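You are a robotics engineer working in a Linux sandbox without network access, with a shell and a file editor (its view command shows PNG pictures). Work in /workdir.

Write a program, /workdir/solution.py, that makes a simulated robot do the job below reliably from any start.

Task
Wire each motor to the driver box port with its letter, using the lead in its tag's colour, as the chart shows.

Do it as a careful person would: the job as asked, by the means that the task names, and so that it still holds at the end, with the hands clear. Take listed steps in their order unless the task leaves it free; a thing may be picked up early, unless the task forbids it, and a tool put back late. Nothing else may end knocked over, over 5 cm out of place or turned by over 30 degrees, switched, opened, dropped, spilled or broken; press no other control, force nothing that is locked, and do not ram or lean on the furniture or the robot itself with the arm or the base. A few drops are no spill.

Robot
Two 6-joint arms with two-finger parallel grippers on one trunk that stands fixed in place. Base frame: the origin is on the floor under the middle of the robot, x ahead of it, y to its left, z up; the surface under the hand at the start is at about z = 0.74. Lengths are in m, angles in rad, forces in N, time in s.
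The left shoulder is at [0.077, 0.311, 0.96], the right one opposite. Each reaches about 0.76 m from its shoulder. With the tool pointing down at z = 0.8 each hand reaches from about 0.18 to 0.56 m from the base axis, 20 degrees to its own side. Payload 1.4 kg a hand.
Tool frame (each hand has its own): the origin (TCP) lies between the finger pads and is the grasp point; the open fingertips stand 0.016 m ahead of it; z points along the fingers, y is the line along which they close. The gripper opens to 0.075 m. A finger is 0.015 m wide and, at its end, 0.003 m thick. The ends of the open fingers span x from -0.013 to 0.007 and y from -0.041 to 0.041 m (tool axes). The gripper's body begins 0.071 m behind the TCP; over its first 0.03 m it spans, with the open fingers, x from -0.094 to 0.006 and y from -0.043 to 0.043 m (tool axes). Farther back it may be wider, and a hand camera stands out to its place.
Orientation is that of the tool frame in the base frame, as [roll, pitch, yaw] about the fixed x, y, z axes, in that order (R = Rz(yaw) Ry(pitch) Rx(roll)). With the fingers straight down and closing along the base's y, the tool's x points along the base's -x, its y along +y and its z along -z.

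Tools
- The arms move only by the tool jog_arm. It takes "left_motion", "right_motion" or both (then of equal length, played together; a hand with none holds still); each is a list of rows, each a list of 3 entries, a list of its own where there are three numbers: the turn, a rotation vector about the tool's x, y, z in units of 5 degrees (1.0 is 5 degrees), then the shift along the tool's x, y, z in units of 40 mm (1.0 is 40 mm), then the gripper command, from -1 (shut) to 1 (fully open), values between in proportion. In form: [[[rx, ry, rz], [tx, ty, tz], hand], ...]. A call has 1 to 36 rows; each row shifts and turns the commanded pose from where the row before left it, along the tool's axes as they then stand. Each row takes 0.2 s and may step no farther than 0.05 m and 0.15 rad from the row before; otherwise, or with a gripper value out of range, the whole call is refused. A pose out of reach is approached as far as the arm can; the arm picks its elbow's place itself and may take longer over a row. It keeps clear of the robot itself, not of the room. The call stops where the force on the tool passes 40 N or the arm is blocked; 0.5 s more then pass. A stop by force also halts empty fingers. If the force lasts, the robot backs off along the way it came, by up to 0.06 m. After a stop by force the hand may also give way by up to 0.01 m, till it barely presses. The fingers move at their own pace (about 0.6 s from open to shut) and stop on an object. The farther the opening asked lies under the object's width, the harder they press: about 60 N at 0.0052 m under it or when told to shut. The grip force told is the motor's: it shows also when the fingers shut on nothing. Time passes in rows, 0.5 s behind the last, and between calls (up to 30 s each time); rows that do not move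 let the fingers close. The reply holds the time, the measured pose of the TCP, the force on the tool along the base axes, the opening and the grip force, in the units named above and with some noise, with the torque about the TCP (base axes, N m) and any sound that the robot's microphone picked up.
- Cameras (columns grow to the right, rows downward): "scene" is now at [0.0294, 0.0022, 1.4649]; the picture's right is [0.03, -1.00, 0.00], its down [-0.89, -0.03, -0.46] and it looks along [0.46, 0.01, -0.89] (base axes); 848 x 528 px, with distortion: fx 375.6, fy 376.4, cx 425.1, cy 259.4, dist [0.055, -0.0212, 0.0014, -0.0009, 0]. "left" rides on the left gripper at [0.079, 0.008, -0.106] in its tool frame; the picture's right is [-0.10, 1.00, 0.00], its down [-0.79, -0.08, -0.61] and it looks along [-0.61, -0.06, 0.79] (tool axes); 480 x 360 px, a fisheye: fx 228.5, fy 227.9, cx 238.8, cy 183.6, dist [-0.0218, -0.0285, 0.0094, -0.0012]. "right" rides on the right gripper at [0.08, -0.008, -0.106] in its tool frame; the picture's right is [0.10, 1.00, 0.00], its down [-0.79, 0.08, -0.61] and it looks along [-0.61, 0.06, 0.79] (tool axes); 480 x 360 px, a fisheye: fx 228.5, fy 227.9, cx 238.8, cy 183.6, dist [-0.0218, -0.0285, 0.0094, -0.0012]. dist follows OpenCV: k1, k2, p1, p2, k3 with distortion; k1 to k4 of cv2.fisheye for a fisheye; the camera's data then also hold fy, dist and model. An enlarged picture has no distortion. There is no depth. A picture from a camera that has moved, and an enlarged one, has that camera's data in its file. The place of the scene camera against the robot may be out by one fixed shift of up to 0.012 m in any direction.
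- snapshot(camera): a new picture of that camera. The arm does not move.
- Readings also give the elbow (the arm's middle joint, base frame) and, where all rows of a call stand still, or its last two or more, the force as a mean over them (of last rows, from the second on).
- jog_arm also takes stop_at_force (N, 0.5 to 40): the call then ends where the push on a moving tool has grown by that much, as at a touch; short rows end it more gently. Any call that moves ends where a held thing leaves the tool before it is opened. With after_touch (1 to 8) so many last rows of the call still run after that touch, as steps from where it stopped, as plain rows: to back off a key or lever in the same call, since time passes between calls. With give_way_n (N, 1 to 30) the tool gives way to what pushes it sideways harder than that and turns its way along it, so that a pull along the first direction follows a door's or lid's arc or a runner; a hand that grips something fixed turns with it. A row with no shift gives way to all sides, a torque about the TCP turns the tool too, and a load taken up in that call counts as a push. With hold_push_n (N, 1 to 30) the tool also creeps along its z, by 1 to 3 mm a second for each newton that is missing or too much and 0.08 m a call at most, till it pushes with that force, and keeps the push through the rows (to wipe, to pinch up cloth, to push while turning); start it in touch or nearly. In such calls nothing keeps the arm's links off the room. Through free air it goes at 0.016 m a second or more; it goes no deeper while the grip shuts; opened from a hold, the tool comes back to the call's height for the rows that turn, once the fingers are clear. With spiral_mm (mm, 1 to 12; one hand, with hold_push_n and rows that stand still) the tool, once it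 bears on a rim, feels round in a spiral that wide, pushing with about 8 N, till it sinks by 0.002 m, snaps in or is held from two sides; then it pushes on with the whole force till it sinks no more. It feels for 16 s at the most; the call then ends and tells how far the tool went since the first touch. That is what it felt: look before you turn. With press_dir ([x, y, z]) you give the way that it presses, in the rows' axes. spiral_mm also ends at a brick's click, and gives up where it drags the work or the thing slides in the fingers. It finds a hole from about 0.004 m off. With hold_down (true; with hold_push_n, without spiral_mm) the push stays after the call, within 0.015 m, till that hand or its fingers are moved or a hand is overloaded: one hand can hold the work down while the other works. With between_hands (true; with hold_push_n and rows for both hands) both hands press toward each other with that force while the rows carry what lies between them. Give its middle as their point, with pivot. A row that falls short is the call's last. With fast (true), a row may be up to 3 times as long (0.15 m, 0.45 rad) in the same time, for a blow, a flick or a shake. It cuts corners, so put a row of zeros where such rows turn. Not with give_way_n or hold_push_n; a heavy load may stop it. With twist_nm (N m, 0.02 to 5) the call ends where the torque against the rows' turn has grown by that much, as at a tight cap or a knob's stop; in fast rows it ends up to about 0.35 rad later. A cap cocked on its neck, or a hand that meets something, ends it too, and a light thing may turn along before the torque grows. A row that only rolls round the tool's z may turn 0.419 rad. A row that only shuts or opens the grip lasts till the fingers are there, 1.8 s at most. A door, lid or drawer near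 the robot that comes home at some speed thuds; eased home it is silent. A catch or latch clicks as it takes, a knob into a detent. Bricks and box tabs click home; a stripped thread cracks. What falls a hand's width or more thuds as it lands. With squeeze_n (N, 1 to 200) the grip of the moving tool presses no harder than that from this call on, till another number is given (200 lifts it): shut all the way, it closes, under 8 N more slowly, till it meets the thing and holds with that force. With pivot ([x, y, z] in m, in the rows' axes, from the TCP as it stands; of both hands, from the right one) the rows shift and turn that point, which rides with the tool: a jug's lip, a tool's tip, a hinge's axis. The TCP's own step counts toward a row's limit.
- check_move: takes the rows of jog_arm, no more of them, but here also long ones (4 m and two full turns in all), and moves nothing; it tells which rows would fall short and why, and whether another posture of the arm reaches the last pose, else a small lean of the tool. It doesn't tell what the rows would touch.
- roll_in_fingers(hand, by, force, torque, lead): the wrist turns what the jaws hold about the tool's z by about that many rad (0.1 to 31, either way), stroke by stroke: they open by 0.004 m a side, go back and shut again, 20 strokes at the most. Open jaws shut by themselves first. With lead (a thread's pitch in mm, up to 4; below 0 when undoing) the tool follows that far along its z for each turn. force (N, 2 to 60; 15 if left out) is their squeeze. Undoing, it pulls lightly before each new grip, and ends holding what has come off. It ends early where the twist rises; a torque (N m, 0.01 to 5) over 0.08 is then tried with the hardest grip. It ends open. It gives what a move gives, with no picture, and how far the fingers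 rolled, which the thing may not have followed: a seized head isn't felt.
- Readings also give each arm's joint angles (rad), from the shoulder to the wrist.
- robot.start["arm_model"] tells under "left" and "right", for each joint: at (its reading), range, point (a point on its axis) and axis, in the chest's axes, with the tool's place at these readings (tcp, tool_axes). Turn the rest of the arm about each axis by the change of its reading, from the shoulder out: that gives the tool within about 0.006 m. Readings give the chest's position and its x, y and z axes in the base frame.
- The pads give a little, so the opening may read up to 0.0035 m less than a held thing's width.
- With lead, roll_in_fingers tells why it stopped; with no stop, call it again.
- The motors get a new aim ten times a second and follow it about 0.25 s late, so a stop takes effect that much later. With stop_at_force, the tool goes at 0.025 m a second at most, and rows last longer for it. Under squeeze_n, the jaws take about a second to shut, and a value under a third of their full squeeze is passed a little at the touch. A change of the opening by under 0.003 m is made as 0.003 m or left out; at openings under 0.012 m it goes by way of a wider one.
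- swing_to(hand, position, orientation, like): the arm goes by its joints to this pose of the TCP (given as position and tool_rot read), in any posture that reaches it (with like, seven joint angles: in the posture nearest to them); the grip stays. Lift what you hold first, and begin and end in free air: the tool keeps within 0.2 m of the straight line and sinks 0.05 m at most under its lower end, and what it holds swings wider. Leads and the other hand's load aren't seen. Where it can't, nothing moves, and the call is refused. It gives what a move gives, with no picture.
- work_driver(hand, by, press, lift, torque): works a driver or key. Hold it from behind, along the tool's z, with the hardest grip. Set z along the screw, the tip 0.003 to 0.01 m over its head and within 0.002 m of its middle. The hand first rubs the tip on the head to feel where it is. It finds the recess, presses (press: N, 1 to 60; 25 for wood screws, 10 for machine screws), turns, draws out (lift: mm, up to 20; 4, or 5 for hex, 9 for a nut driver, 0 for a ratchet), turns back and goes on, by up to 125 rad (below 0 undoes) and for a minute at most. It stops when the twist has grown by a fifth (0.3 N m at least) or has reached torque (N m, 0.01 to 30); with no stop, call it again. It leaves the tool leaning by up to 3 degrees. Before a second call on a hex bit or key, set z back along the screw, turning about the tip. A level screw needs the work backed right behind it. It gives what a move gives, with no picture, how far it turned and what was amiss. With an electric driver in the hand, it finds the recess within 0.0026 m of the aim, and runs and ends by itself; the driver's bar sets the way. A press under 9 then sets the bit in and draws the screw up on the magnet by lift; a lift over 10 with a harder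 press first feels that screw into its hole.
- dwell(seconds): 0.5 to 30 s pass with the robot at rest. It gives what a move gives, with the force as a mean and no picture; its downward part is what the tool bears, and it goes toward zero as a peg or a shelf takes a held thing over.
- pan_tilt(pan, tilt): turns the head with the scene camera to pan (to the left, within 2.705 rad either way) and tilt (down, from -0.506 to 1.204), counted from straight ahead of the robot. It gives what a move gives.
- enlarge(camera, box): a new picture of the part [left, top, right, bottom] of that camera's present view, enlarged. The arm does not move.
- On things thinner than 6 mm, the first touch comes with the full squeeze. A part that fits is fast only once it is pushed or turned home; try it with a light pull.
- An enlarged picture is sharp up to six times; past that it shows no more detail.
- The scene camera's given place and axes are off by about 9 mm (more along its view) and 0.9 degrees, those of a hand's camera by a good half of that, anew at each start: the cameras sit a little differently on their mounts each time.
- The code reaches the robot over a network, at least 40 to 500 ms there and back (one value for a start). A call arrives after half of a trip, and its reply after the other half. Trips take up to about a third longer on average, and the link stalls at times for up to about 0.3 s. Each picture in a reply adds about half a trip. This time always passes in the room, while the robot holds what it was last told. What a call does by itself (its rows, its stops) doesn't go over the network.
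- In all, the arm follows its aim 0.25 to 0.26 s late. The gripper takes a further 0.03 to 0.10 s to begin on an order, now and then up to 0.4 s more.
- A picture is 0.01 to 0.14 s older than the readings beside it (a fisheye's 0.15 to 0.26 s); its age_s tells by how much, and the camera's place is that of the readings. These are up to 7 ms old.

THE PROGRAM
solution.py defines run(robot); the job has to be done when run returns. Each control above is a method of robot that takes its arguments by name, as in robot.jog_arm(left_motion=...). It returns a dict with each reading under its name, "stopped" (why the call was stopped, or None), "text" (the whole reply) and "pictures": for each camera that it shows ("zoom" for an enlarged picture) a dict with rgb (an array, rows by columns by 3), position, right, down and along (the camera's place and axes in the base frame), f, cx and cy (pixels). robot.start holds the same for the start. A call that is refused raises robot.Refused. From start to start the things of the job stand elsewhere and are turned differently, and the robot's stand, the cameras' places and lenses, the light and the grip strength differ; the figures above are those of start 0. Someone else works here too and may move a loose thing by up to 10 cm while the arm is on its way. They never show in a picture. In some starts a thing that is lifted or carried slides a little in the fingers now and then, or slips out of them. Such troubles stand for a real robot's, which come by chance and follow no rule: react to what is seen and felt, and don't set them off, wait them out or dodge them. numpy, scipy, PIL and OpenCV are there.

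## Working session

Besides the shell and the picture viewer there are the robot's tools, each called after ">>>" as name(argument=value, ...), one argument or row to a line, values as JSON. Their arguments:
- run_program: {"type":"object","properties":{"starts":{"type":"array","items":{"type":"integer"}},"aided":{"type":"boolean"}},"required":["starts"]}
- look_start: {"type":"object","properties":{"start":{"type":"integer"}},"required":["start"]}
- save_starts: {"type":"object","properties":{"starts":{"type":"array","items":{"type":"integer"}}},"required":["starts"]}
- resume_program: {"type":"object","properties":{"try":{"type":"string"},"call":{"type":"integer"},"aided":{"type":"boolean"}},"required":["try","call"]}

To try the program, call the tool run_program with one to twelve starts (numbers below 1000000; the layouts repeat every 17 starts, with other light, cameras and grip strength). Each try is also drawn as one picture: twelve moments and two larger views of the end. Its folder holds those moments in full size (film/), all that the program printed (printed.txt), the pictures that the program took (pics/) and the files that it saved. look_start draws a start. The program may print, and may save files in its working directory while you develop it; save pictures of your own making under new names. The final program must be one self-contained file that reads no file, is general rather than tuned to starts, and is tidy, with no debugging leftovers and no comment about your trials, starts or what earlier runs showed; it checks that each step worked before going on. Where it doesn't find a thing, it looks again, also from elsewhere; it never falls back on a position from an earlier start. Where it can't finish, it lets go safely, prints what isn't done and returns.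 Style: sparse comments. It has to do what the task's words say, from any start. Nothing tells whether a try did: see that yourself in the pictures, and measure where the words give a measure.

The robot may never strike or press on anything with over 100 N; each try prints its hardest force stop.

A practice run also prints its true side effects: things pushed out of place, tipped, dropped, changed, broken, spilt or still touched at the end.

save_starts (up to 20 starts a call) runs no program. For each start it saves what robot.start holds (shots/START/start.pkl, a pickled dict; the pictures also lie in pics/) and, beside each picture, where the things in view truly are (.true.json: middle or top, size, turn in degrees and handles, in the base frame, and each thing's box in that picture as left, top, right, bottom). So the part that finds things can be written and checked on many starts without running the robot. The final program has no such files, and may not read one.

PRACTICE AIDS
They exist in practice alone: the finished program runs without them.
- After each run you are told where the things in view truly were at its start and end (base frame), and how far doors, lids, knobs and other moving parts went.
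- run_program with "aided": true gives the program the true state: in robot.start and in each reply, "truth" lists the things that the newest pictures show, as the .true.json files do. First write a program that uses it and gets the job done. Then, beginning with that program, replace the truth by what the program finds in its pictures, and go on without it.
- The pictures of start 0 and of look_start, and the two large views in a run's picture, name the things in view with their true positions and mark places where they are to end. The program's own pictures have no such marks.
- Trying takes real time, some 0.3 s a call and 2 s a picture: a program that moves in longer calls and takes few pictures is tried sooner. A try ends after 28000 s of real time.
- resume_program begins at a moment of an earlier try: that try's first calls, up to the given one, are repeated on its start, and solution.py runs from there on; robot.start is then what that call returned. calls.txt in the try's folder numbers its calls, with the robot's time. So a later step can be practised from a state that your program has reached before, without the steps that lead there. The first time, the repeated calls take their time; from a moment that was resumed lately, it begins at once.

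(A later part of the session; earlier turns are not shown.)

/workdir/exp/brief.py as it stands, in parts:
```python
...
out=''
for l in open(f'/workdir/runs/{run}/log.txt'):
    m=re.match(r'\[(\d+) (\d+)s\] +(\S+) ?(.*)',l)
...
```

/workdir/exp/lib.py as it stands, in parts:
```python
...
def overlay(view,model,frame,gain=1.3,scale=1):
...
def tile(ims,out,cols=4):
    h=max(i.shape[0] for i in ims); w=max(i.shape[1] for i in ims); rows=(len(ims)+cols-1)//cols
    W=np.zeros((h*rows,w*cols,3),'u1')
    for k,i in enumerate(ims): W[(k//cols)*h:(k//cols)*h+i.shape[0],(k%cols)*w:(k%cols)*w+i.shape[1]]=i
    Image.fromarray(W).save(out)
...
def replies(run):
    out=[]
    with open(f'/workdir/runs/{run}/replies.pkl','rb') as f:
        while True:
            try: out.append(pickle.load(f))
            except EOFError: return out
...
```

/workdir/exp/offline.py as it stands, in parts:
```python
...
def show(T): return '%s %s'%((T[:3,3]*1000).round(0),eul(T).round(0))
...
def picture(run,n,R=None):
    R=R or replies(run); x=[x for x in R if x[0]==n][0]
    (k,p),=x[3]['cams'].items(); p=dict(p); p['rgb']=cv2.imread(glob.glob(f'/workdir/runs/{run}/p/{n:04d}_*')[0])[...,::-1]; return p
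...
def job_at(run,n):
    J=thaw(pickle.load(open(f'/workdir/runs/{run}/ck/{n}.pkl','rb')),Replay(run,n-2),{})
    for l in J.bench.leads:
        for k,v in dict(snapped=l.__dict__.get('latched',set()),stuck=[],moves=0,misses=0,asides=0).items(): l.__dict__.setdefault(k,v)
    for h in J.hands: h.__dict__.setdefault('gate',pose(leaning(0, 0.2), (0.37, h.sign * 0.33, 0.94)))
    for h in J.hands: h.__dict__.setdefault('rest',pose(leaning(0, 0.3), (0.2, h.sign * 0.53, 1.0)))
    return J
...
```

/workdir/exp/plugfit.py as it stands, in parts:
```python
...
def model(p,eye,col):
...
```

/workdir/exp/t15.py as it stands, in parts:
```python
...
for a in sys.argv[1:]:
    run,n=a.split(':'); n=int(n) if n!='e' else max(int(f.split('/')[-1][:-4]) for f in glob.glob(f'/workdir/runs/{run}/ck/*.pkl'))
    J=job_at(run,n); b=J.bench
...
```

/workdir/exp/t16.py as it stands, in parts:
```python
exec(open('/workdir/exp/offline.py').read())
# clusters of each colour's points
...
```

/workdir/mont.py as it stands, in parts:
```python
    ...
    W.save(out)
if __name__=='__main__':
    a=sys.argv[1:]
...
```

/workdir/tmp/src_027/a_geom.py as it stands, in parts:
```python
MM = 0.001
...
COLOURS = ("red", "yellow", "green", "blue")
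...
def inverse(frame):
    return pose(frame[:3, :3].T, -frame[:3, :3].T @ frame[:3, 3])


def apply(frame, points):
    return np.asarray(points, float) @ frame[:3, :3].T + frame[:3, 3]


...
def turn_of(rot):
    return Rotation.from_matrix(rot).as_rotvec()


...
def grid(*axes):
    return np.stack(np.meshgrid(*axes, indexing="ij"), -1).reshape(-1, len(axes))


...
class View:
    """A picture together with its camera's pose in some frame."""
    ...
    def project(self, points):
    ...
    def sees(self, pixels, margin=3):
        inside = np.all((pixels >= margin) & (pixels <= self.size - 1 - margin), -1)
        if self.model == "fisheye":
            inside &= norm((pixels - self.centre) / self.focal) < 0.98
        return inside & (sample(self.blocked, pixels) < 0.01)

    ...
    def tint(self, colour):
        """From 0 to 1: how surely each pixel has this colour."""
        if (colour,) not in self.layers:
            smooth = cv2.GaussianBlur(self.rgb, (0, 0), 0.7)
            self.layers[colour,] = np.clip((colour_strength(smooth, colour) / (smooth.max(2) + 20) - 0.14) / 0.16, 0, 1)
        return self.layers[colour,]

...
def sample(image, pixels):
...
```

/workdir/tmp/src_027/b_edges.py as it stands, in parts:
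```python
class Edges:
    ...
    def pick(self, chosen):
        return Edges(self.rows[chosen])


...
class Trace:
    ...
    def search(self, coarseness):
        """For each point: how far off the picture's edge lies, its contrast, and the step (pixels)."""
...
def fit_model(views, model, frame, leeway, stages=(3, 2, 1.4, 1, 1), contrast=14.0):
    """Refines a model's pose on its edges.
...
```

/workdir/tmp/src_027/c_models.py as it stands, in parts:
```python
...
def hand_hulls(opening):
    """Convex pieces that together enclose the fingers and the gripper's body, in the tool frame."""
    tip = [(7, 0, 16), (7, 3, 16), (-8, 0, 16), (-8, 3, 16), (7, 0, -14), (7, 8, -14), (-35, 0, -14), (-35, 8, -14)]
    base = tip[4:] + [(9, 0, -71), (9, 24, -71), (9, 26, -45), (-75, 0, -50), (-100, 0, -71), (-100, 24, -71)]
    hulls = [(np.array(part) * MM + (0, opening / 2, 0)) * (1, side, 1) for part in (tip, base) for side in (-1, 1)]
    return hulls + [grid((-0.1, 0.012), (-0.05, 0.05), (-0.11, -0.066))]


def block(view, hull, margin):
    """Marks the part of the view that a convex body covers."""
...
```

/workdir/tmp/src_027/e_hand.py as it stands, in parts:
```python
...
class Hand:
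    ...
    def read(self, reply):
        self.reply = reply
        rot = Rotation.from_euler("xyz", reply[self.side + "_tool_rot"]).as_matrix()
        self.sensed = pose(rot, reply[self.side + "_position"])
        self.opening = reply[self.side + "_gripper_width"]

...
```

View /workdir/tmp/a.png

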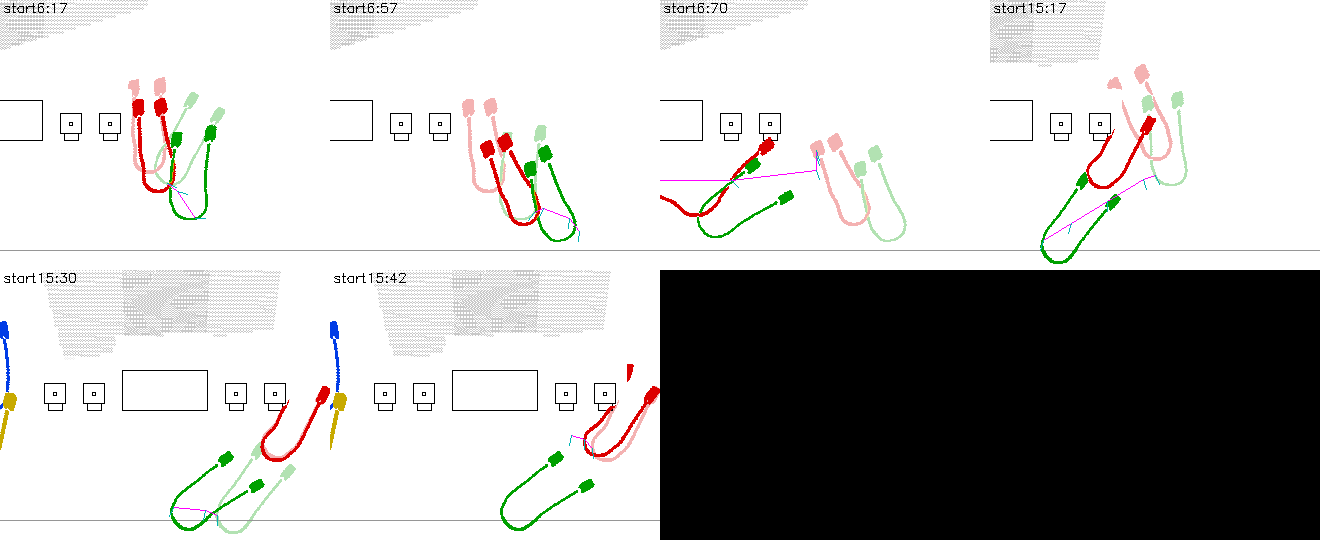

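```bash
cd /workdir && python3 - <<'EOF'
import cv2,numpy as np
fs=[('027_start6','0017_scene'),('027_start6','0029_scene'),('027_start6','0070_scene'),('027_start15','0017_scene')]
ims=[cv2.imread(f'runs/{r}/p/{f}.jpg') for r,f in fs]
ims=[cv2.resize(i[130:430,400:800],None,fx=1.5,fy=1.5,interpolation=cv2.INTER_CUBIC) for i in ims]
h=[cv2.imread(f'runs/027_start6/p/{f}.jpg') for f in ('0021_right','0062_right')]
h=[cv2.resize(i,(450,450)) for i in h]
h=[np.pad(i,((0,0),(0,150),(0,0))) for i in h]
cv2.imwrite('tmp/a.png',np.vstack([np.hstack(ims[:2]),np.hstack(ims[2:]),np.hstack(h)]))
EOF
```

```text
(no output)
```

View /workdir/tmp/a.png

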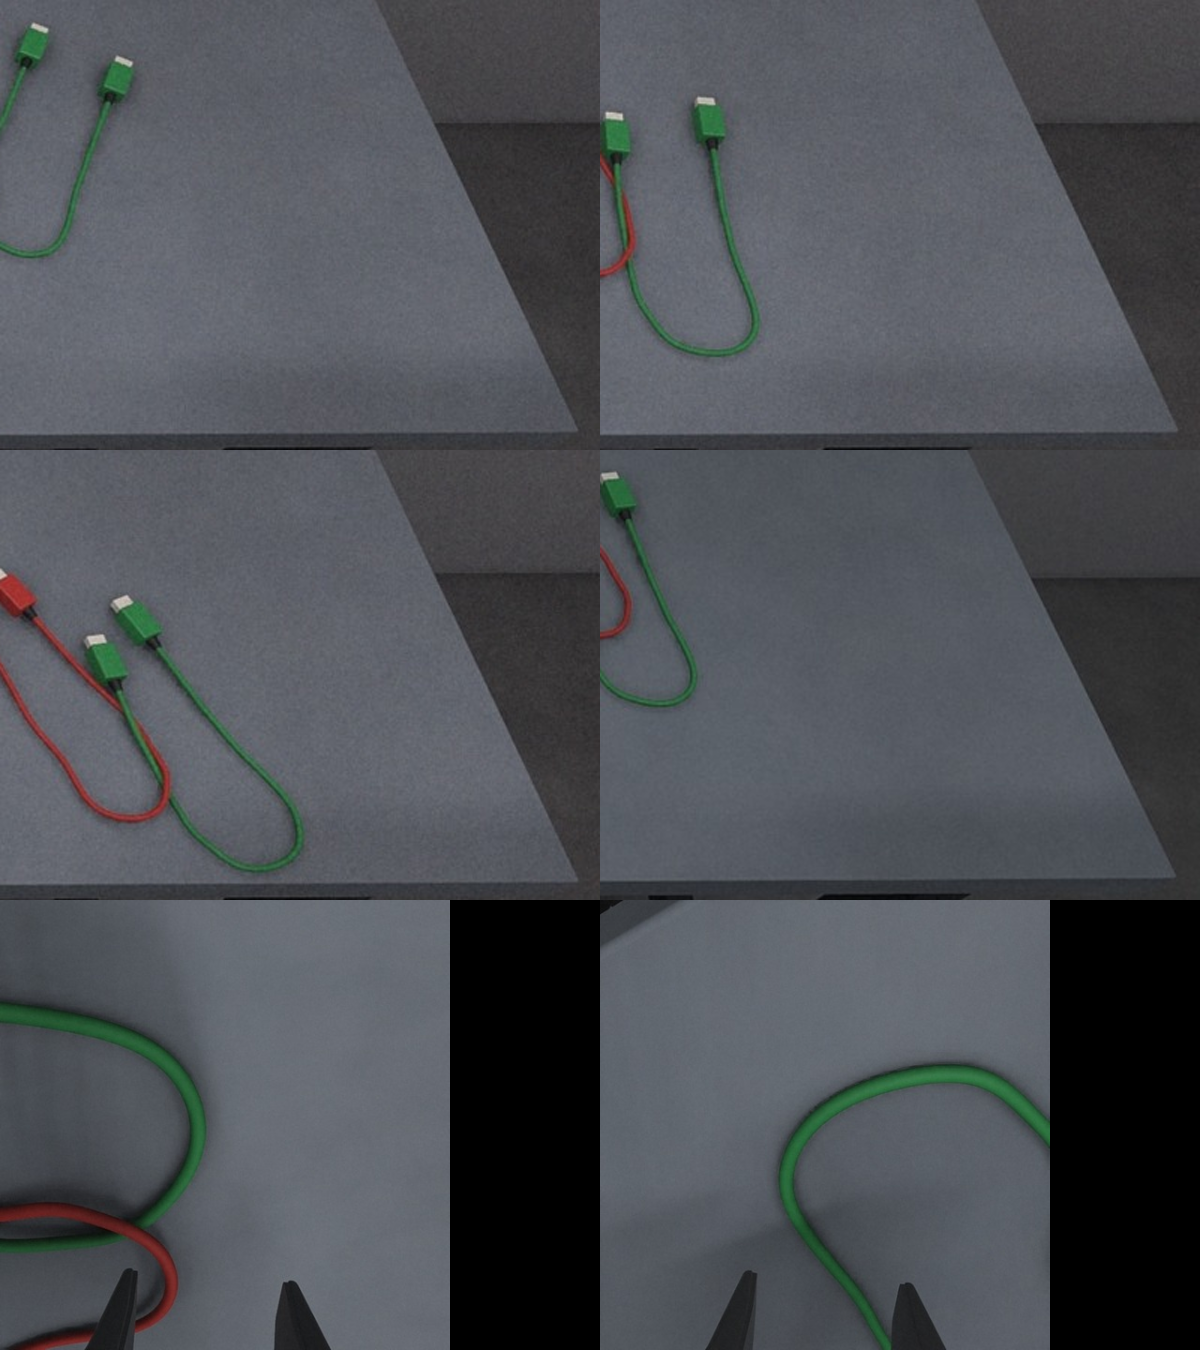

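```bash
cd /workdir && grep -hE "near|touched|pushed|place|held|rig " runs/027_start14/log.txt | awk -F'[][ ]' '$2>=228 && $2<=300' | cut -c1-170 | head -60
```

```text
[237 244s]   held fit poor 0.43 18
[238 244s]   held [-1.9  0.3  0.6] [2.9 1.5 1.5] 1.00 38 0.015
[240 249s]  wide rig 0.78 362
[241 249s]  rig 0.54 44 [0.5 0.1 0.1] moved at socket [ 3.5  0.2 -0. ]
[241 249s]   held [-1.   0.6  0.4] [3.4 1.3 3.3] 0.92 34 0.0147
[241 249s]   place [-44.5  14.    0.4] [ 2.6 -0.1 -0.2] TRUE [405.  68. 776.] -92.0 89
[244 251s]  rig 0.47 28 [0.3 0.1 0.1] moved at socket [2.  3.4 1.6]
[244 251s]   held [-0.9  0.7  0.4] [4.  1.2 3.3] 0.97 36 0.0147
[244 251s]   place [-21.2  -3.4  -0. ] [ 0.3 -0.1  0.7] TRUE [429.  52. 776.] -92.0 89
[245 252s]   near [-15.7  -0.5   0.2] [-15.7  -0.4   0.2] [-0.1  0.  -0.1] TRUE [434.  55. 775.] -93.0 89
[247 253s]  rig 0.52 34 [0.5 0.1 0.2] moved at socket [0.1 0.2 0.2]
[247 253s]   near [-15.6   0.4  -1.5] [-15.6   0.7  -1.4] [-0.3  0.1 -1. ] TRUE [434.  56. 774.] -93.0 89
[249 254s]  rig 0.50 35 [0.4 0.1 0.1] moved at socket [-0.9 -0.8  0. ]
[249 254s]   near [-11.9   0.5   0.4] [-11.9   0.5   0.4] [ 0.1  0.  -0.3] TRUE [438.  55. 776.] -92.0 89
[250 256s]   touched [-8.9  0.7 -2. ] TRUE [439.  54. 775.] -92.0 88
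[251 260s]   pushed [-9.5 -0.4 -6.1] 11 None TRUE [439.  53. 771.] -92.0 87 False
[254 262s]  wide rig 0.79 353
[255 262s]  rig 0.61 42 [0.4 0.1 0.1] moved at socket [ 5.  -0.7  0.4]
[255 262s]   held [-0.6  0.6  0.2] [3.6 1.2 3.7] 0.95 35 0.0147
[255 262s]   place [-41.6   4.1  -4.4] [ 0.4  0.4 -0. ] TRUE [408.  58. 772.] -92.0 88
[258 264s]  rig 0.42 25 [0.3 0.1 0.1] moved at socket [-0.3  4.2 -1. ]
[258 264s]   held [-0.9  0.7  0.4] [3.6 1.2 3.7] 0.97 36 0.0147
[258 264s]   place [-20.5  -3.1   0.2] [-0.4 -0.   0.4] TRUE [429.  52. 776.] -92.0 89
[259 266s]   near [-16.5  -0.4   0.1] [-16.5  -0.4   0.1] [0.1 0.2 0.1] TRUE [432.  54. 776.] -92.0 89
[261 266s]  rig 0.48 32 [0.5 0.1 0.2] moved at socket [ 1.4  0.8 -0.8]
[261 266s]   near [-16.3  -0.4   0.6] [-16.3  -0.4   0.7] [-0.1  0.3  0. ] TRUE [434.  55. 776.] -92.0 89
[263 267s]  rig 0.55 36 [0.5 0.1 0.2] moved at socket [-0.1 -0.3  0.3]
[263 267s]   near [-13.5   1.1  -1.6] [-13.5   1.1  -1.5] [0.  0.4 0. ] TRUE [436.  56. 774.] -92.0 88
[265 268s]  rig 0.51 34 [0.5 0.1 0.2] moved at socket [-0.1  0.   0.2]
[265 268s]   near [-10.9  -0.9   1. ] [-10.9  -0.9   1. ] [-0.2  0.2  0.1] TRUE [439.  54. 777.] -92.0 89
[267 269s]  rig 0.53 35 [0.5 0.1 0.2] moved at socket [ 0.2  0.1 -0.1]
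[267 269s]   near [-11.   -0.6  -0.2] [-11.   -0.6  -0.1] [-0.1  0.3  0.1] TRUE [439.  54. 776.] -92.0 88
[268 271s]   touched [-10.2  -0.1  -1.1] TRUE [439.  54. 775.] -92.0 88
[269 275s]   pushed [-10.4  -1.1  -5.3] 11 None TRUE [439.  54. 771.] -93.0 87 False
[272 277s]  wide rig 0.81 364
[273 277s]  rig 0.61 46 [0.4 0.1 0.1] moved at socket [ 3.8 -0.3  0. ]
[273 277s]   held [-0.7  0.8  0.3] [3.1 1.2 4.2] 0.95 35 0.0147
[273 277s]   place [-39.8   5.3  -4.4] [0.2 0.9 0.3] TRUE [410.  59. 772.] -92.0 88
[276 280s]  rig 0.47 27 [0.3 0.1 0.1] moved at socket [ 0.8  3.1 -0.3]
[276 280s]   held [-1.   0.7  0.3] [3.6 1.2 3.8] 1.00 36 0.0147
[276 280s]   place [-21.4  -2.7   1. ] [ 0.4  0.  -0.2] TRUE [428.  51. 778.] -92.0 89
[277 281s]   near [-16.5  -0.7   0. ] [-16.5  -0.7   1.2] [-0.1 -0.2  0. ] TRUE [433.  53. 777.] -92.0 89
[279 282s]  rig 0.49 32 [0.5 0.1 0.2] moved at socket [ 0.5  0.6 -0. ]
[279 282s]   near [-16.    0.1  -0.3] [-16.    0.2   0.9] [-0.3 -0.1 -0.2] TRUE [434.  55. 777.] -92.0 89
[281 283s]  rig 0.51 35 [0.5 0.1 0.2] moved at socket [0.5 0.3 0. ]
[281 283s]   near [-12.8  -0.5  -0.3] [-12.8  -0.5   1. ] [-0.2  0.2 -0.1] TRUE [437.  55. 777.] -92.0 89
[283 284s]  rig 0.49 33 [0.5 0.1 0.2] moved at socket [-0.1 -0.1  0. ]
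[283 284s]   near [-12.5  -0.1  -0.3] [-12.5  -0.1   1. ] [-0.2  0.2 -0.1] TRUE [437.  55. 777.] -92.0 89
[285 285s]  rig 0.48 34 [0.3 0.1 0.1] moved at socket [-3.1 -0.8  1.4]
[285 285s]   near [-8.3 -0.  -0.8] [-8.3 -0.2  0.4] [0.  0.2 0.5] TRUE [439.  55. 778.] -92.0 89
[287 286s]  rig 0.49 35 [0.3 0.1 0.1] moved at socket [-0.4  0.3  0. ]
[287 286s]   near [-8.  -0.3 -0.6] [-8.  -0.4  0.6] [0.1 0.2 0.4] TRUE [439.  55. 778.] -92.0 89
[289 287s]  rig 0.55 40 [0.4 0.1 0.1] moved at socket [ 2.9 -1.1 -1. ]
[289 287s]   near [-13.5   1.9  -2.1] [-13.5   2.   -0.8] [ 0.1  0.4 -0.3] TRUE [436.  57. 775.] -92.0 88
[291 288s]  rig 0.49 34 [0.4 0.1 0.2] moved at socket [-2.3  0.7  0.4]
[291 288s]   near [-8.2 -0.3  0.3] [-8.2 -0.4  1.6] [0.4 0.5 0.3] TRUE [439.  55. 778.] -92.0 88
[292 289s]   touched [-7.3  0.2 -1.5] TRUE [439.  54. 777.] -93.0 88
[293 293s]   pushed [-7.7 -0.5 -2. ] 11 None TRUE [439.  54. 776.] -93.0 87 False
[296 295s]  wide rig 0.78 352
[297 295s]  rig 0.57 41 [0.5 0.1 0.1] moved at socket [ 3.6 -0.  -0.7]
```

```bash
cd /workdir && cat > exp/t17.py <<'EOF'
import re,sys,glob,numpy as np,json
# bias of the estimated plug pose against truth just before each push
np.set_printoptions(precision=1,suppress=True,linewidth=200)
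rows=[]
for d in sorted(glob.glob(f'/workdir/runs/{sys.argv[1]}_start*')):
    rig=None; near=[]
    for l in open(d+'/log.txt'):
        v=[float(x) for x in re.findall(r'-?\d+\.?\d*',l.split(']',1)[1])] if ']' in l else []
        w=l.split()
        if len(w)>2 and w[2]=='rig' and rig is None and "'" in l: rig=np.array([round(v[0]/50-0.2)*50+10,round(v[1]/50)*50,740])
        if 'CARRY' in l and w[5]!='None': col,hand,y=w[3],w[4],float(w[5])*1000
        if ' near ' in l and 'TRUE' in l: near.append(v)
        if 'touched' in l: tch=v
        if 'pushed' in l and ' 11 ' in l and near:
            n=np.array(near); seat=rig+(-13,y,35)
            b=(n[:,9:12]-seat-n[:,3:6]).mean(0); yaw=(n[:,12]+90-n[:,8]).mean(); pit=(90-n[:,13]-n[:,7]).mean()
            rows.append((d.split('start')[1],int(w[0][1:]),col,hand,y,b,yaw,pit,v[0],l.strip().endswith('True'),np.array(tch[3:6])-seat)); near=[]
for key in sorted({(r[3],r[4]) for r in rows}):
    s=[r for r in rows if (r[3],r[4])==key]; b=np.array([np.r_[r[5],r[6],r[7]] for r in s])
    print(key,len(s),'true-est xyz,yaw,pitch',b.mean(0),'sd',b.std(0))
for r in rows:
    if not r[9] and r[8]<-6.5 or np.abs(r[5][1:]).max()>1.8: print(r[:5],r[5],'%.1f %.1f'%r[6:8],r[8:10],'touch true',r[10])
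EOF
python3 exp/t17.py 027
```

```text
('left', -19.0) 7 true-est xyz,yaw,pitch [ 2.9  0.5  0.9 -1.7  1.8] sd [0.6 0.4 0.3 1.1 0.4]
('left', 19.0) 1 true-est xyz,yaw,pitch [ 3.4 -0.2  1.   3.3  1.6] sd [0. 0. 0. 0. 0.]
('left', 57.0) 17 true-est xyz,yaw,pitch [ 2.4 -1.   0.8  1.1  1.2] sd [0.8 0.8 0.3 1.9 0.3]
('left', 142.00000000000003) 12 true-est xyz,yaw,pitch [0.3 0.1 0.7 0.3 0.9] sd [0.9 0.3 0.2 1.1 0.3]
('left', 220.0) 12 true-est xyz,yaw,pitch [ 0.7 -0.2  0.7  0.5  1.1] sd [1.3 0.3 0.4 1.2 0.4]
('right', -220.0) 12 true-est xyz,yaw,pitch [ 1.  -0.1  0.4  0.2  0.8] sd [1.2 0.3 0.4 1.1 0.4]
('right', -142.00000000000003) 12 true-est xyz,yaw,pitch [ 0.9 -0.2  0.4  0.1  0.5] sd [1.1 0.4 0.6 0.9 0.7]
('right', -57.0) 11 true-est xyz,yaw,pitch [ 2.5  0.6  0.5 -1.5  1.1] sd [0.7 0.4 0.2 0.8 0.4]
('right', -19.0) 8 true-est xyz,yaw,pitch [5.4 0.2 0.4 0.4 1.6] sd [1.  0.6 0.3 2.  0.2]
('right', 19.0) 12 true-est xyz,yaw,pitch [ 3.2 -0.5  0.7  1.8  1.7] sd [2.  0.4 0.5 1.4 0.4]
('right', 142.00000000000003) 1 true-est xyz,yaw,pitch [ 2.2  0.3 -0.1  0.3  0.1] sd [0. 0. 0. 0. 0.]
('1', 271, 'yellow', 'left', 142.00000000000003) [0.5 0.4 0.7] 0.8 1.1 (-8.3, False) touch true [-8.  1. -3.]
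('11', 145, 'blue', 'right', -19.0) [5.8 0.5 0.4] 1.5 1.7 (-13.8, False) touch true [-8.  1. -5.]
('11', 169, 'blue', 'right', -19.0) [6.4 0.3 0.2] 1.6 1.8 (-14.2, False) touch true [-8.  0. -2.]
('12', 252, 'yellow', 'left', 57.0) [ 1.8 -0.5  1.1] 1.6 1.9 (-7.8, False) touch true [-8. -3. -1.]
('13', 78, 'red', 'right', 19.0) [4.3 0.1 0.2] 3.4 2.0 (-12.1, False) touch true [-8.  0. -1.]
('14', 251, 'yellow', 'left', 57.0) [ 2.7 -1.9  0.3] -2.2 1.0 (-9.5, False) touch true [-8. -3.  0.]
('14', 269, 'yellow', 'left', 57.0) [ 2.6 -2.2  0.8] -2.1 1.1 (-10.4, False) touch true [-8. -3.  0.]
('14', 293, 'yellow', 'left', 57.0) [ 1.7 -2.   1.4] -2.1 1.1 (-7.7, False) touch true [-8. -3.  2.]
('14', 313, 'yellow', 'left', 57.0) [ 2.9 -2.4  0.8] -1.9 1.0 (-10.6, False) touch true [-8. -2.  0.]
('14', 337, 'yellow', 'left', 57.0) [ 2.8 -1.4  0.5] 1.3 0.9 (-7.0, False) touch true [-7. -1.  2.]
('15', 455, 'green', 'right', -142.00000000000003) [ 0.7 -0.2  0.2] 0.3 2.5 (-8.1, False) touch true [-8.  0. -2.]
('15', 475, 'green', 'right', -142.00000000000003) [1.1 0.2 0.9] 0.6 -0.3 (-7.4, False) touch true [-8.  1.  2.]
('6', 115, 'red', 'right', 19.0) [-3.1 -0.3  2. ] -2.3 1.5 (1.9, True) touch true [-8. -1.  2.]
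```

```bash
cd /workdir && cat > exp/t18.py <<'EOF'
exec(open('/workdir/exp/offline.py').read())
# t18.py run:call ... : overlay of the rig model on a hand picture, at the pose the program settled on
ims=[]
for a in sys.argv[1:]:
    run,n=a.split(':'); n=int(n); R=replies(run)
    ck=max(c for c in (int(f.split('/')[-1][:-4]) for f in glob.glob(f'/workdir/runs/{run}/ck/*.pkl')) if c<n); J=job_at(run,ck)
    x=[x for x in R if x[0]==n][0]; nxt=[x for x in R if x[0]>n][0]; side=x[2]['camera']; h=[h for h in J.hands if h.side==side][0]
    v=View(picture(run,n,R),nxt[4][side][1]@h.camera)
    im=overlay(v,J.bench.model,J.bench.rig,gain=1.2,scale=1.3); cv2.putText(im,a[4:],(3,15),0,0.5,(255,255,0)); ims.append(im)
tile(ims,'tmp/a.png',2)
EOF
python3 exp/t18.py 027_start14:249 027_start11:143 027_start13:76 027_start14:363; grep -E "^\[(143|76|363) " runs/027_start{11,13,14}/log.txt | cut -c1-150 | head
```

```text
runs/027_start11/log.txt:[143 184s]  rig 0.76 51 [0.4 0.2 0.1] moved at socket [ 0.3 -0.2  0.7]
runs/027_start11/log.txt:[143 184s]   offset [  0.7 -21.4  -8.9] [ 2.5  0.6 -0.9]
runs/027_start11/log.txt:[143 184s]   near [-14.1  -0.5  -2.4] [-14.   -0.6  -1.8] [-0.9  2.2  0.4] TRUE [439. -19. 773.] -88.0 86
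runs/027_start13/log.txt:[76 86s]  rig 0.62 64 [0.3 0.1 0.1] moved at socket [-0.2 -0.2 -0.2]
runs/027_start13/log.txt:[76 86s]   offset [ -6.  -13.3  -9.2] [ 2.   1.4 -1. ]
runs/027_start13/log.txt:[76 86s]   near [-12.4  -0.3  -0.4] [-12.4  -0.5  -0. ] [-0.6  1.2  0.7] TRUE [439.  19. 775.] -86.0 87
runs/027_start14/log.txt:[363 358s]   near [-17.   -1.1  -0.9] [-17.   -1.   -0.8] [-0.5  0.3 -0.3] TRUE [431. 140. 775.] -91.0 89Traceback (most recent call last):
  File "/workdir/exp/t18.py", line 7, in <module>
    x=[x for x in R if x[0]==n][0]; nxt=[x for x in R if x[0]>n][0]; side=x[2]['camera']; h=[h for h in J.hands if h.side==side][0]
                                                                          ~~~~^^^^^^^^^^
KeyError: 'camera'
```

View /workdir/tmp/a.png

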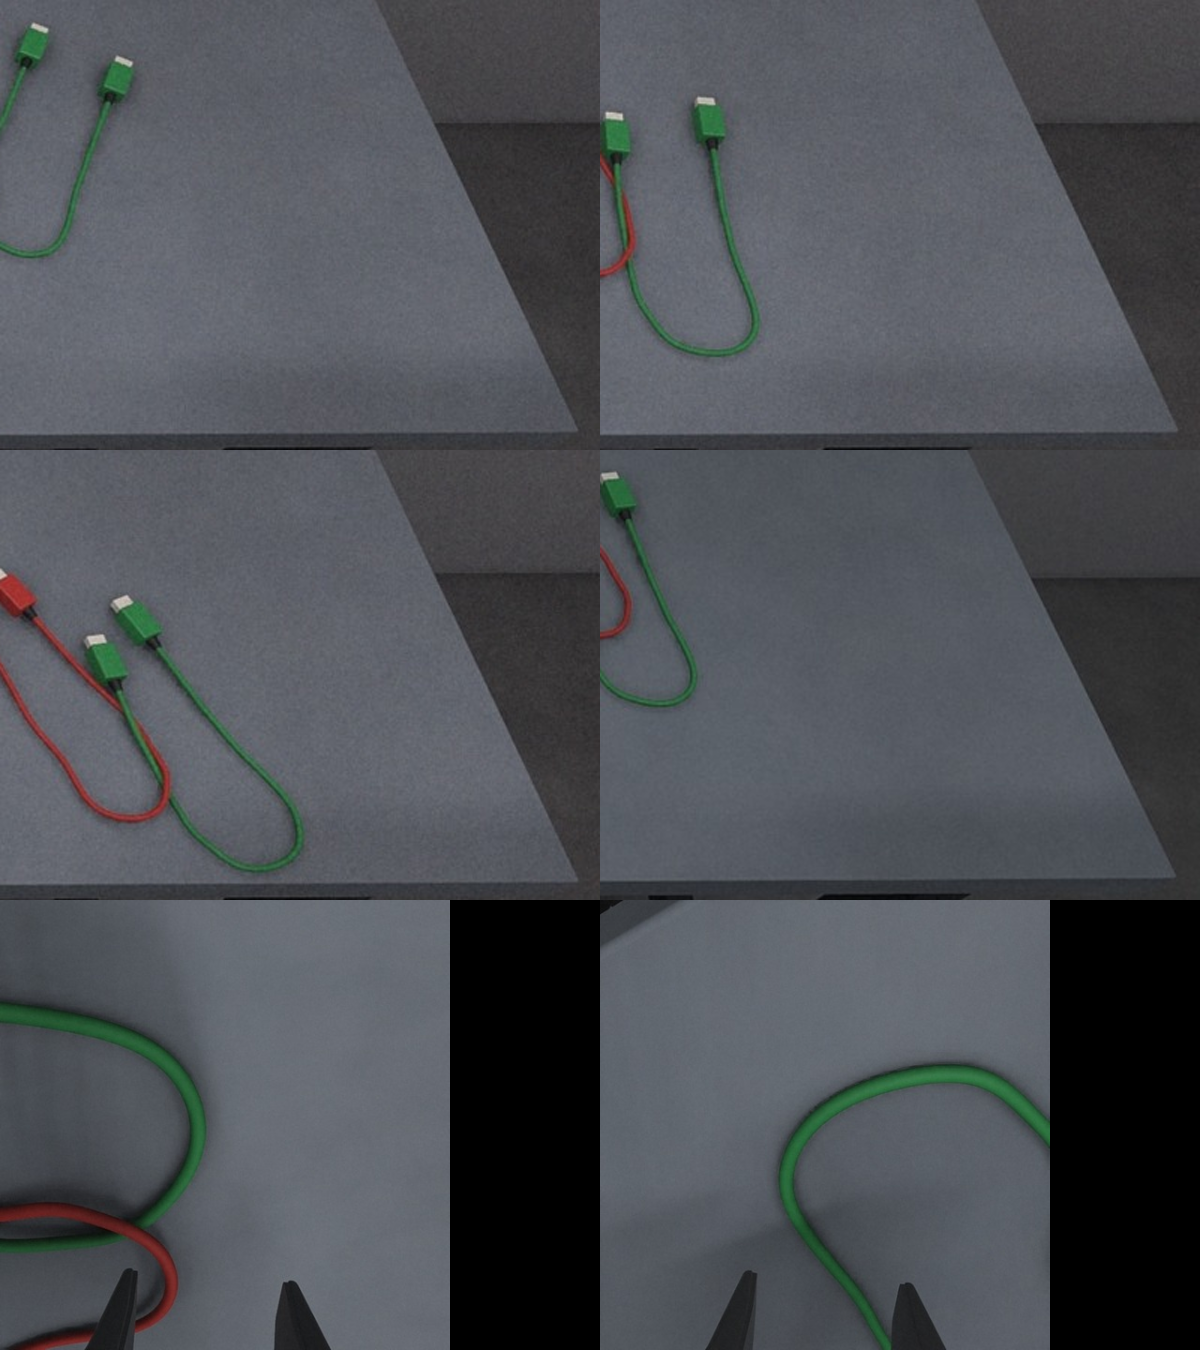

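```bash
cd /workdir && sed -i 's/scale=1.3/scale=1.1/' exp/t18.py && python3 exp/t18.py 027_start14:249 027_start11:143 027_start13:76 027_start14:365 && echo ok
```

```text
ok
```

View /workdir/tmp/a.png

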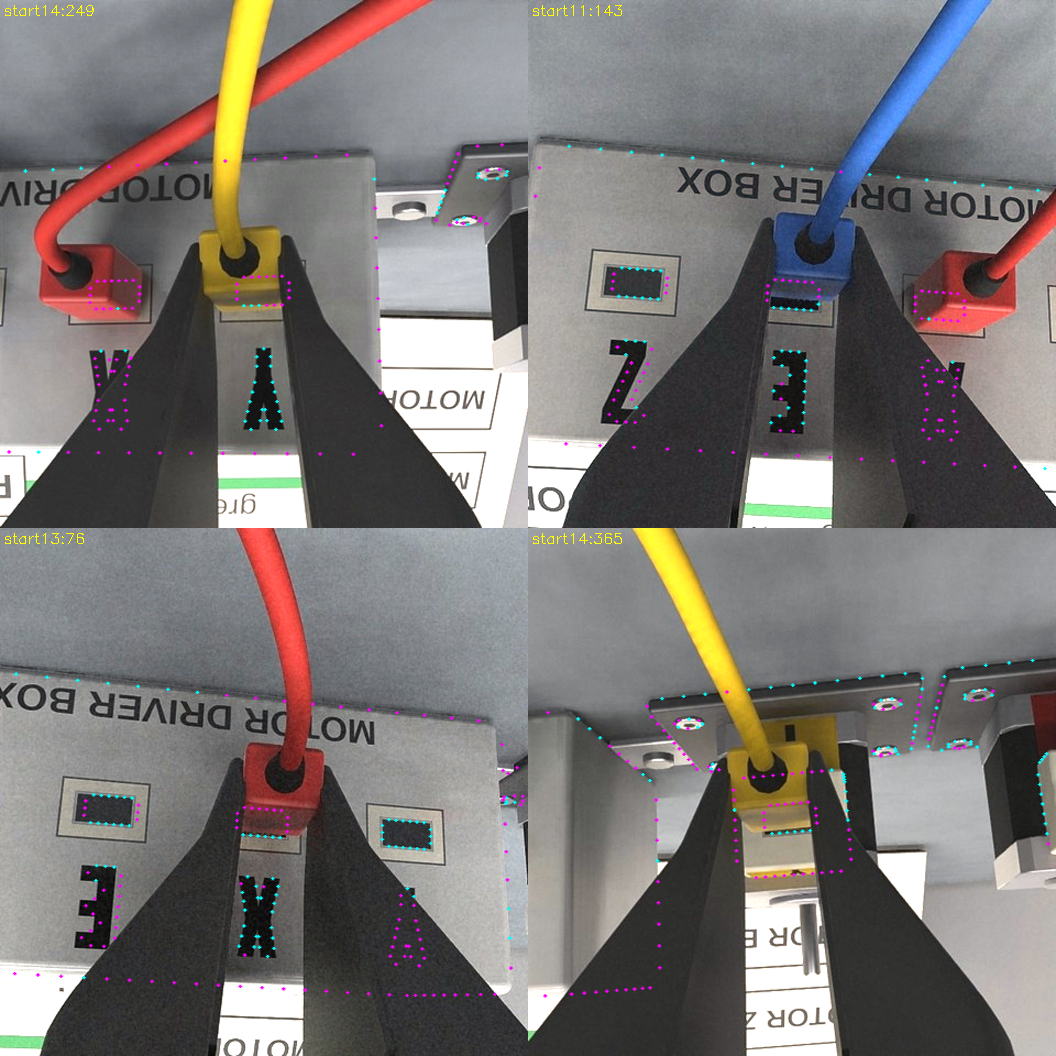

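```bash
cd /workdir && cat > exp/t19.py <<'EOF'
exec(open('/workdir/exp/offline.py').read())
import re
# average rectified box front from close pictures, fitted on ports and letters only
def views_of(run,pat):
    R=replies(run); cks=sorted(int(f.split('/')[-1][:-4]) for f in glob.glob(f'/workdir/runs/{run}/ck/*.pkl')); J=job_at(run,cks[0]); y=None
    for l in open(f'/workdir/runs/{run}/log.txt'):
        w=l.split()
        if 'CARRY' in l: y=None if w[5]=='None' else float(w[5])
        if re.search(pat,l):
            n=int(w[0][1:]); x=[x for x in R if x[0]==n][0]; nxt=[x for x in R if x[0]>n][0]
            if 'camera' not in x[2]: continue
            side=x[2]['camera']; h=[h for h in J.hands if h.side==side][0]; h.read(x[3]); tool=nxt[4][side][1]
            v=View(picture(run,n,R),tool@h.camera)
            for hull in hand_hulls(h.opening): block(v,apply(tool,hull),0.8*MM)
            yield J,n,y,v,tool
if __name__=='__main__' and len(sys.argv)>1 and sys.argv[1]=='go':
    ys,zs=np.arange(0.095,-0.095,-0.00017),np.arange(0.082,-0.008,-0.00017); acc=0; W=0
    for run in ('027_start12','027_start13','027_start16','027_start0'):
        for J,n,y,v,tool in views_of(run,' place '):
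            if y is None or abs(y)>0.1: continue
            b=J.bench; m=b.model.fixed; m=m.pick((np.abs(m.points[:,0])<1e-4)&(np.abs(m.points[:,1])<0.08))
            for c in COLOURS: v.blocked=np.maximum(v.blocked,cv2.dilate((v.tint(c)>0.5).astype('f4'),np.ones((7,7))))
            f=fit_model([v],lambda e:[(m,'white')],b.rig,[0.01]*3+[0.03]*3,stages=(3,3,2,2,1.4,1,1))
            print(run,n,y,'%.2f %d'%(f.share,f.support),show(inverse(b.rig)@f.frame))
            if f.share<0.8 or f.support<70: continue
            g=grid(zs,ys); P=apply(f.frame,np.c_[0*g[:,0],g[:,1],g[:,0]]); px=v.project(P); w=v.sees(px).reshape(len(zs),len(ys),1)
            acc=acc+sample(v.rgb,px).reshape(len(zs),len(ys),3)*w; W=W+w
    im=np.clip(acc/np.maximum(W,1)*1.3,0,255).astype('u1'); np.save('tmp/front.npy',acc/np.maximum(W,1))
    for z in (0,74.2): cv2.line(im,(0,int((82-z)/0.17)),(40,int((82-z)/0.17)),(255,0,0))
    for y in (85,-85): cv2.line(im,(int((95-y)/0.17),0),(int((95-y)/0.17),30),(255,0,0))
    Image.fromarray(im).save('tmp/a.png')
EOF
python3 exp/t19.py go | tail -22
```

```text
Traceback (most recent call last):
  File "/workdir/exp/t19.py", line 19, in <module>
    for J,n,y,v,tool in views_of(run,' place '):
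                        ~~~~~~~~^^^^^^^^^^^^^^^
  File "/workdir/exp/t19.py", line 12, in views_of
    side=x[2]['camera']; h=[h for h in J.hands if h.side==side][0]; h.read(x[3]); tool=nxt[4][side][1]
                                                                    ~~~~~~^^^^^^
  File "/workdir/src/e_hand.py", line 90, in read
    rot = Rotation.from_euler("xyz", reply[self.side + "_tool_rot"]).as_matrix()
                                     ~~~~~^^^^^^^^^^^^^^^^^^^^^^^^^
KeyError: 'right_tool_rot'
```

View /workdir/tmp/a.png

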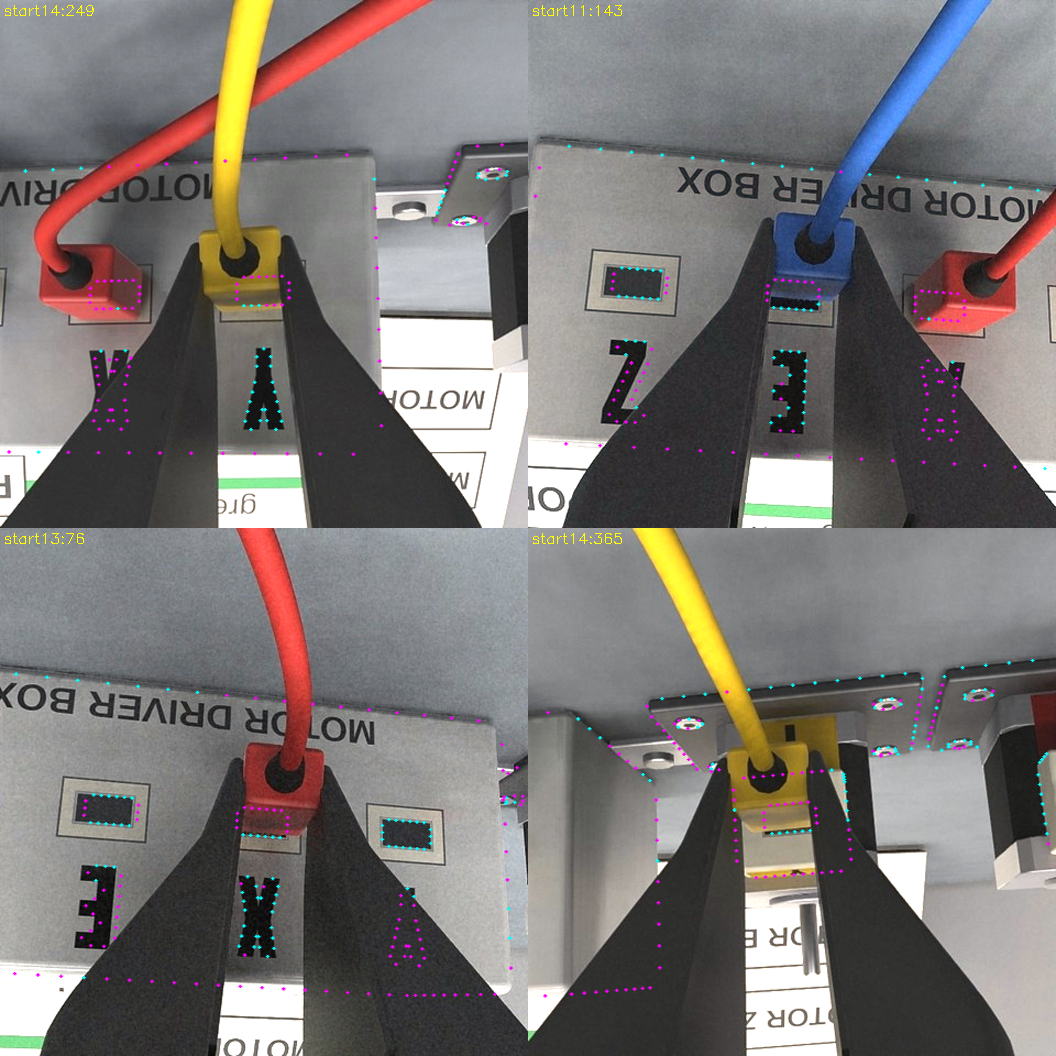

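```bash
cd /workdir && sed -i "s/h.read(x\[3\]); tool/h.read([q for q in R if q[0]<n and side+'_tool_rot' in q[3]][-1][3]); tool/" exp/t19.py && python3 exp/t19.py go | tail -16
```

```text
027_start16 71 0.019 0.96 52 [-6. -0.  1.] [ 0. -2.  0.]
027_start16 74 0.019 0.99 66 [-3.  0.  1.] [ 0. -5.  0.]
027_start16 139 -0.019 0.96 43 [-2. -1.  0.] [-0. -2. -0.]
027_start16 142 -0.019 0.98 51 [-3. -0.  1.] [ 0. -3.  1.]
027_start16 250 0.057 0.96 22 [ 0. -0.  0.] [-0. -0.  0.]
027_start16 253 0.057 0.64 9 [ 1. -0.  0.] [-0. -0.  0.]
027_start16 328 -0.057 1.00 32 [ 1. -0. -0.] [-0. -1.  0.]
027_start16 331 -0.057 0.77 27 [0. 0. 0.] [ 0. -1.  0.]
027_start0 58 0.019 0.97 68 [-6. -1.  1.] [ 0. -3.  0.]
027_start0 61 0.019 0.98 64 [2. 0. 0.] [ 0. -3.  1.]
027_start0 114 -0.019 0.98 42 [-2. -0.  0.] [-0. -1. -1.]
027_start0 117 -0.019 0.98 51 [-3.  0.  1.] [ 0. -3.  1.]
027_start0 231 0.057 0.97 31 [ 1.  0. -0.] [ 0. -1. -0.]
027_start0 234 0.057 1.00 19 [ 1. -0.  0.] [-0.  0.  1.]
027_start0 306 -0.057 1.00 40 [ 0.  0. -0.] [-0. -1.  1.]
027_start0 309 -0.057 0.78 14 [-2.  0.  1.] [ 0. -0. -0.]Traceback (most recent call last):
  File "/workdir/exp/t19.py", line 29, in <module>
    for z in (0,74.2): cv2.line(im,(0,int((82-z)/0.17)),(40,int((82-z)/0.17)),(255,0,0))
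                       ~~~~~~~~^^^^^^^^^^^^^^^^^^^^^^^^^^^^^^^^^^^^^^^^^^^^^^^^^^^^^^^^^
cv2.error: OpenCV(4.12.0) :-1: error: (-5:Bad argument) in function 'line'
> Overload resolution failed:
>  - img is not a numpy array, neither a scalar
>  - Expected Ptr<cv::UMat> for argument 'img'
```

```bash
cd /workdir && sed -i "s/f.support<70/f.support<48/; s/for run in ('027_start12','027_start13','027_start16','027_start0')/for run in ['027_start%d'%i for i in (0,1,2,8,10,12,13,14,16)]/" exp/t19.py && python3 exp/t19.py go | wc -l
```

```text
84
```

View /workdir/tmp/a.png

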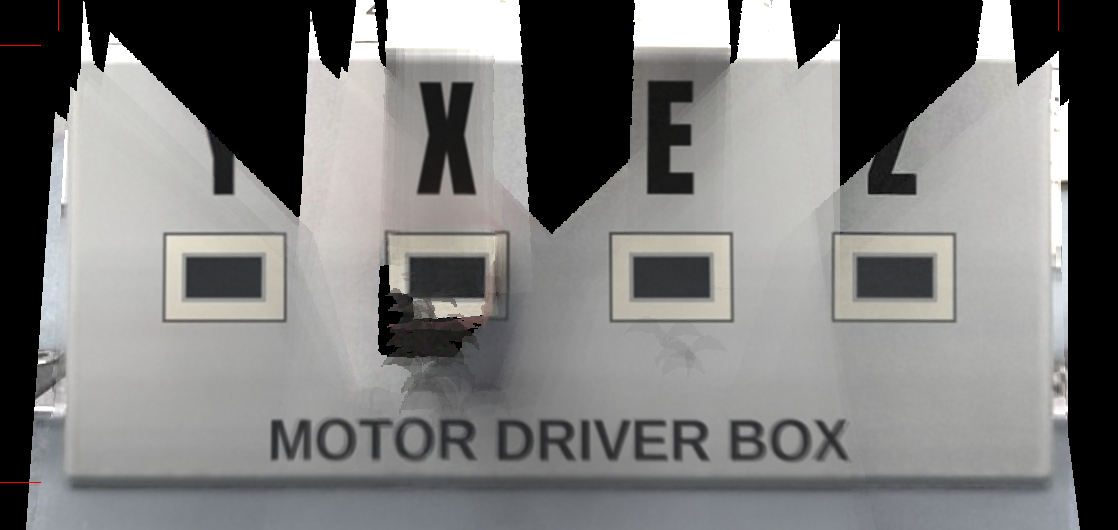

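```bash
cd /workdir && cat > exp/t20.py <<'EOF'
exec(open('/workdir/exp/t19.py').read().split("if __name__")[0])
# wide against close fits at one pose (free pitch)
out={}
for run in ['027_start%d'%i for i in (0,1,2,8,12,13)]:
    W={n:(J,y,v,t) for J,n,y,v,t in views_of(run,' wide rig')}
    for J,n,y,v,tool in views_of(run,'\]  rig '):
        if n-1 not in W: continue
        b=J.bench; w=W[n-1][2]; w.camera=v.camera.copy()
        for u in (v,w):
            for c in COLOURS: u.blocked=np.maximum(u.blocked,cv2.dilate((u.tint(c)>0.5).astype('f4'),np.ones((3,3))))
        fs=[fit_model([u],b.model,b.rig,[0.01]*3+[0.05]*3,stages=(3,3,2,2,1.4,1,1)) for u in (w,v)]
        d=inverse(fs[0].frame)@fs[1].frame; s=np.array([0,y or 0,0.035])
        out.setdefault(None if y is None else round(y,3),[]).append(np.r_[(apply(d,s)-s)*1000,np.degrees(turn_of(d[:3,:3])),fs[0].share,fs[1].share])
np.set_printoptions(precision=2)
for k,v in out.items(): print(k,len(v),np.mean(v,0),'sd',np.std(v,0)[:6])
EOF
python3 exp/t20.py 2>&1 | grep -v Warn | tail -12; grep -E "wide rig" runs/027_start12/log.txt | head -5 | tr '\n' ' '
```

```text
  for J,n,y,v,tool in views_of(run,'\]  rig '):
None 12 [ 0.38  0.33  0.05 -0.09 -0.76 -0.08  0.73  0.83] sd [0.42 0.09 0.33 0.07 0.28 0.09]
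0.019 7 [ 1.28 -0.04  0.15  0.19 -3.9   0.49  0.74  0.89] sd [1.78 0.61 0.72 0.17 1.57 0.46]
-0.019 6 [ 2.51  0.47 -0.31 -0.26 -2.83 -0.67  0.75  0.86] sd [1.67 0.48 0.33 0.2  1.48 0.57]
0.22 6 [ 0.62  0.08 -0.17  0.   -0.85 -0.23  0.7   0.7 ] sd [0.44 0.11 0.19 0.05 0.46 0.04]
-0.22 6 [ 0.29  0.38  0.15 -0.09 -0.37 -0.11  0.7   0.75] sd [0.41 0.24 0.48 0.04 0.55 0.09]
0.057 7 [ 2.61  0.19  0.02 -0.23 -0.87  1.21  0.74  0.67] sd [0.58 0.12 0.29 0.27 0.29 0.44]
0.142 7 [-0.28  0.48  0.53 -0.1  -0.38 -0.14  0.75  0.6 ] sd [0.52 0.17 0.44 0.08 0.26 0.08]
-0.057 6 [ 2.33  0.36  0.06  0.26 -0.72 -1.68  0.74  0.68] sd [0.32 0.19 0.26 0.18 0.32 0.24]
-0.142 6 [-0.41 -0.05  0.39 -0.07 -0.06 -0.08  0.71  0.62] sd [0.42 0.31 0.11 0.1  0.18 0.11]
[8 11s]  wide rig 0.64 324 [13 18s]  wide rig 0.66 315 [57 73s]  wide rig 0.68 402 [129 149s]  wide rig 0.77 401 [163 182s]  wide rig 0.73 345 
```

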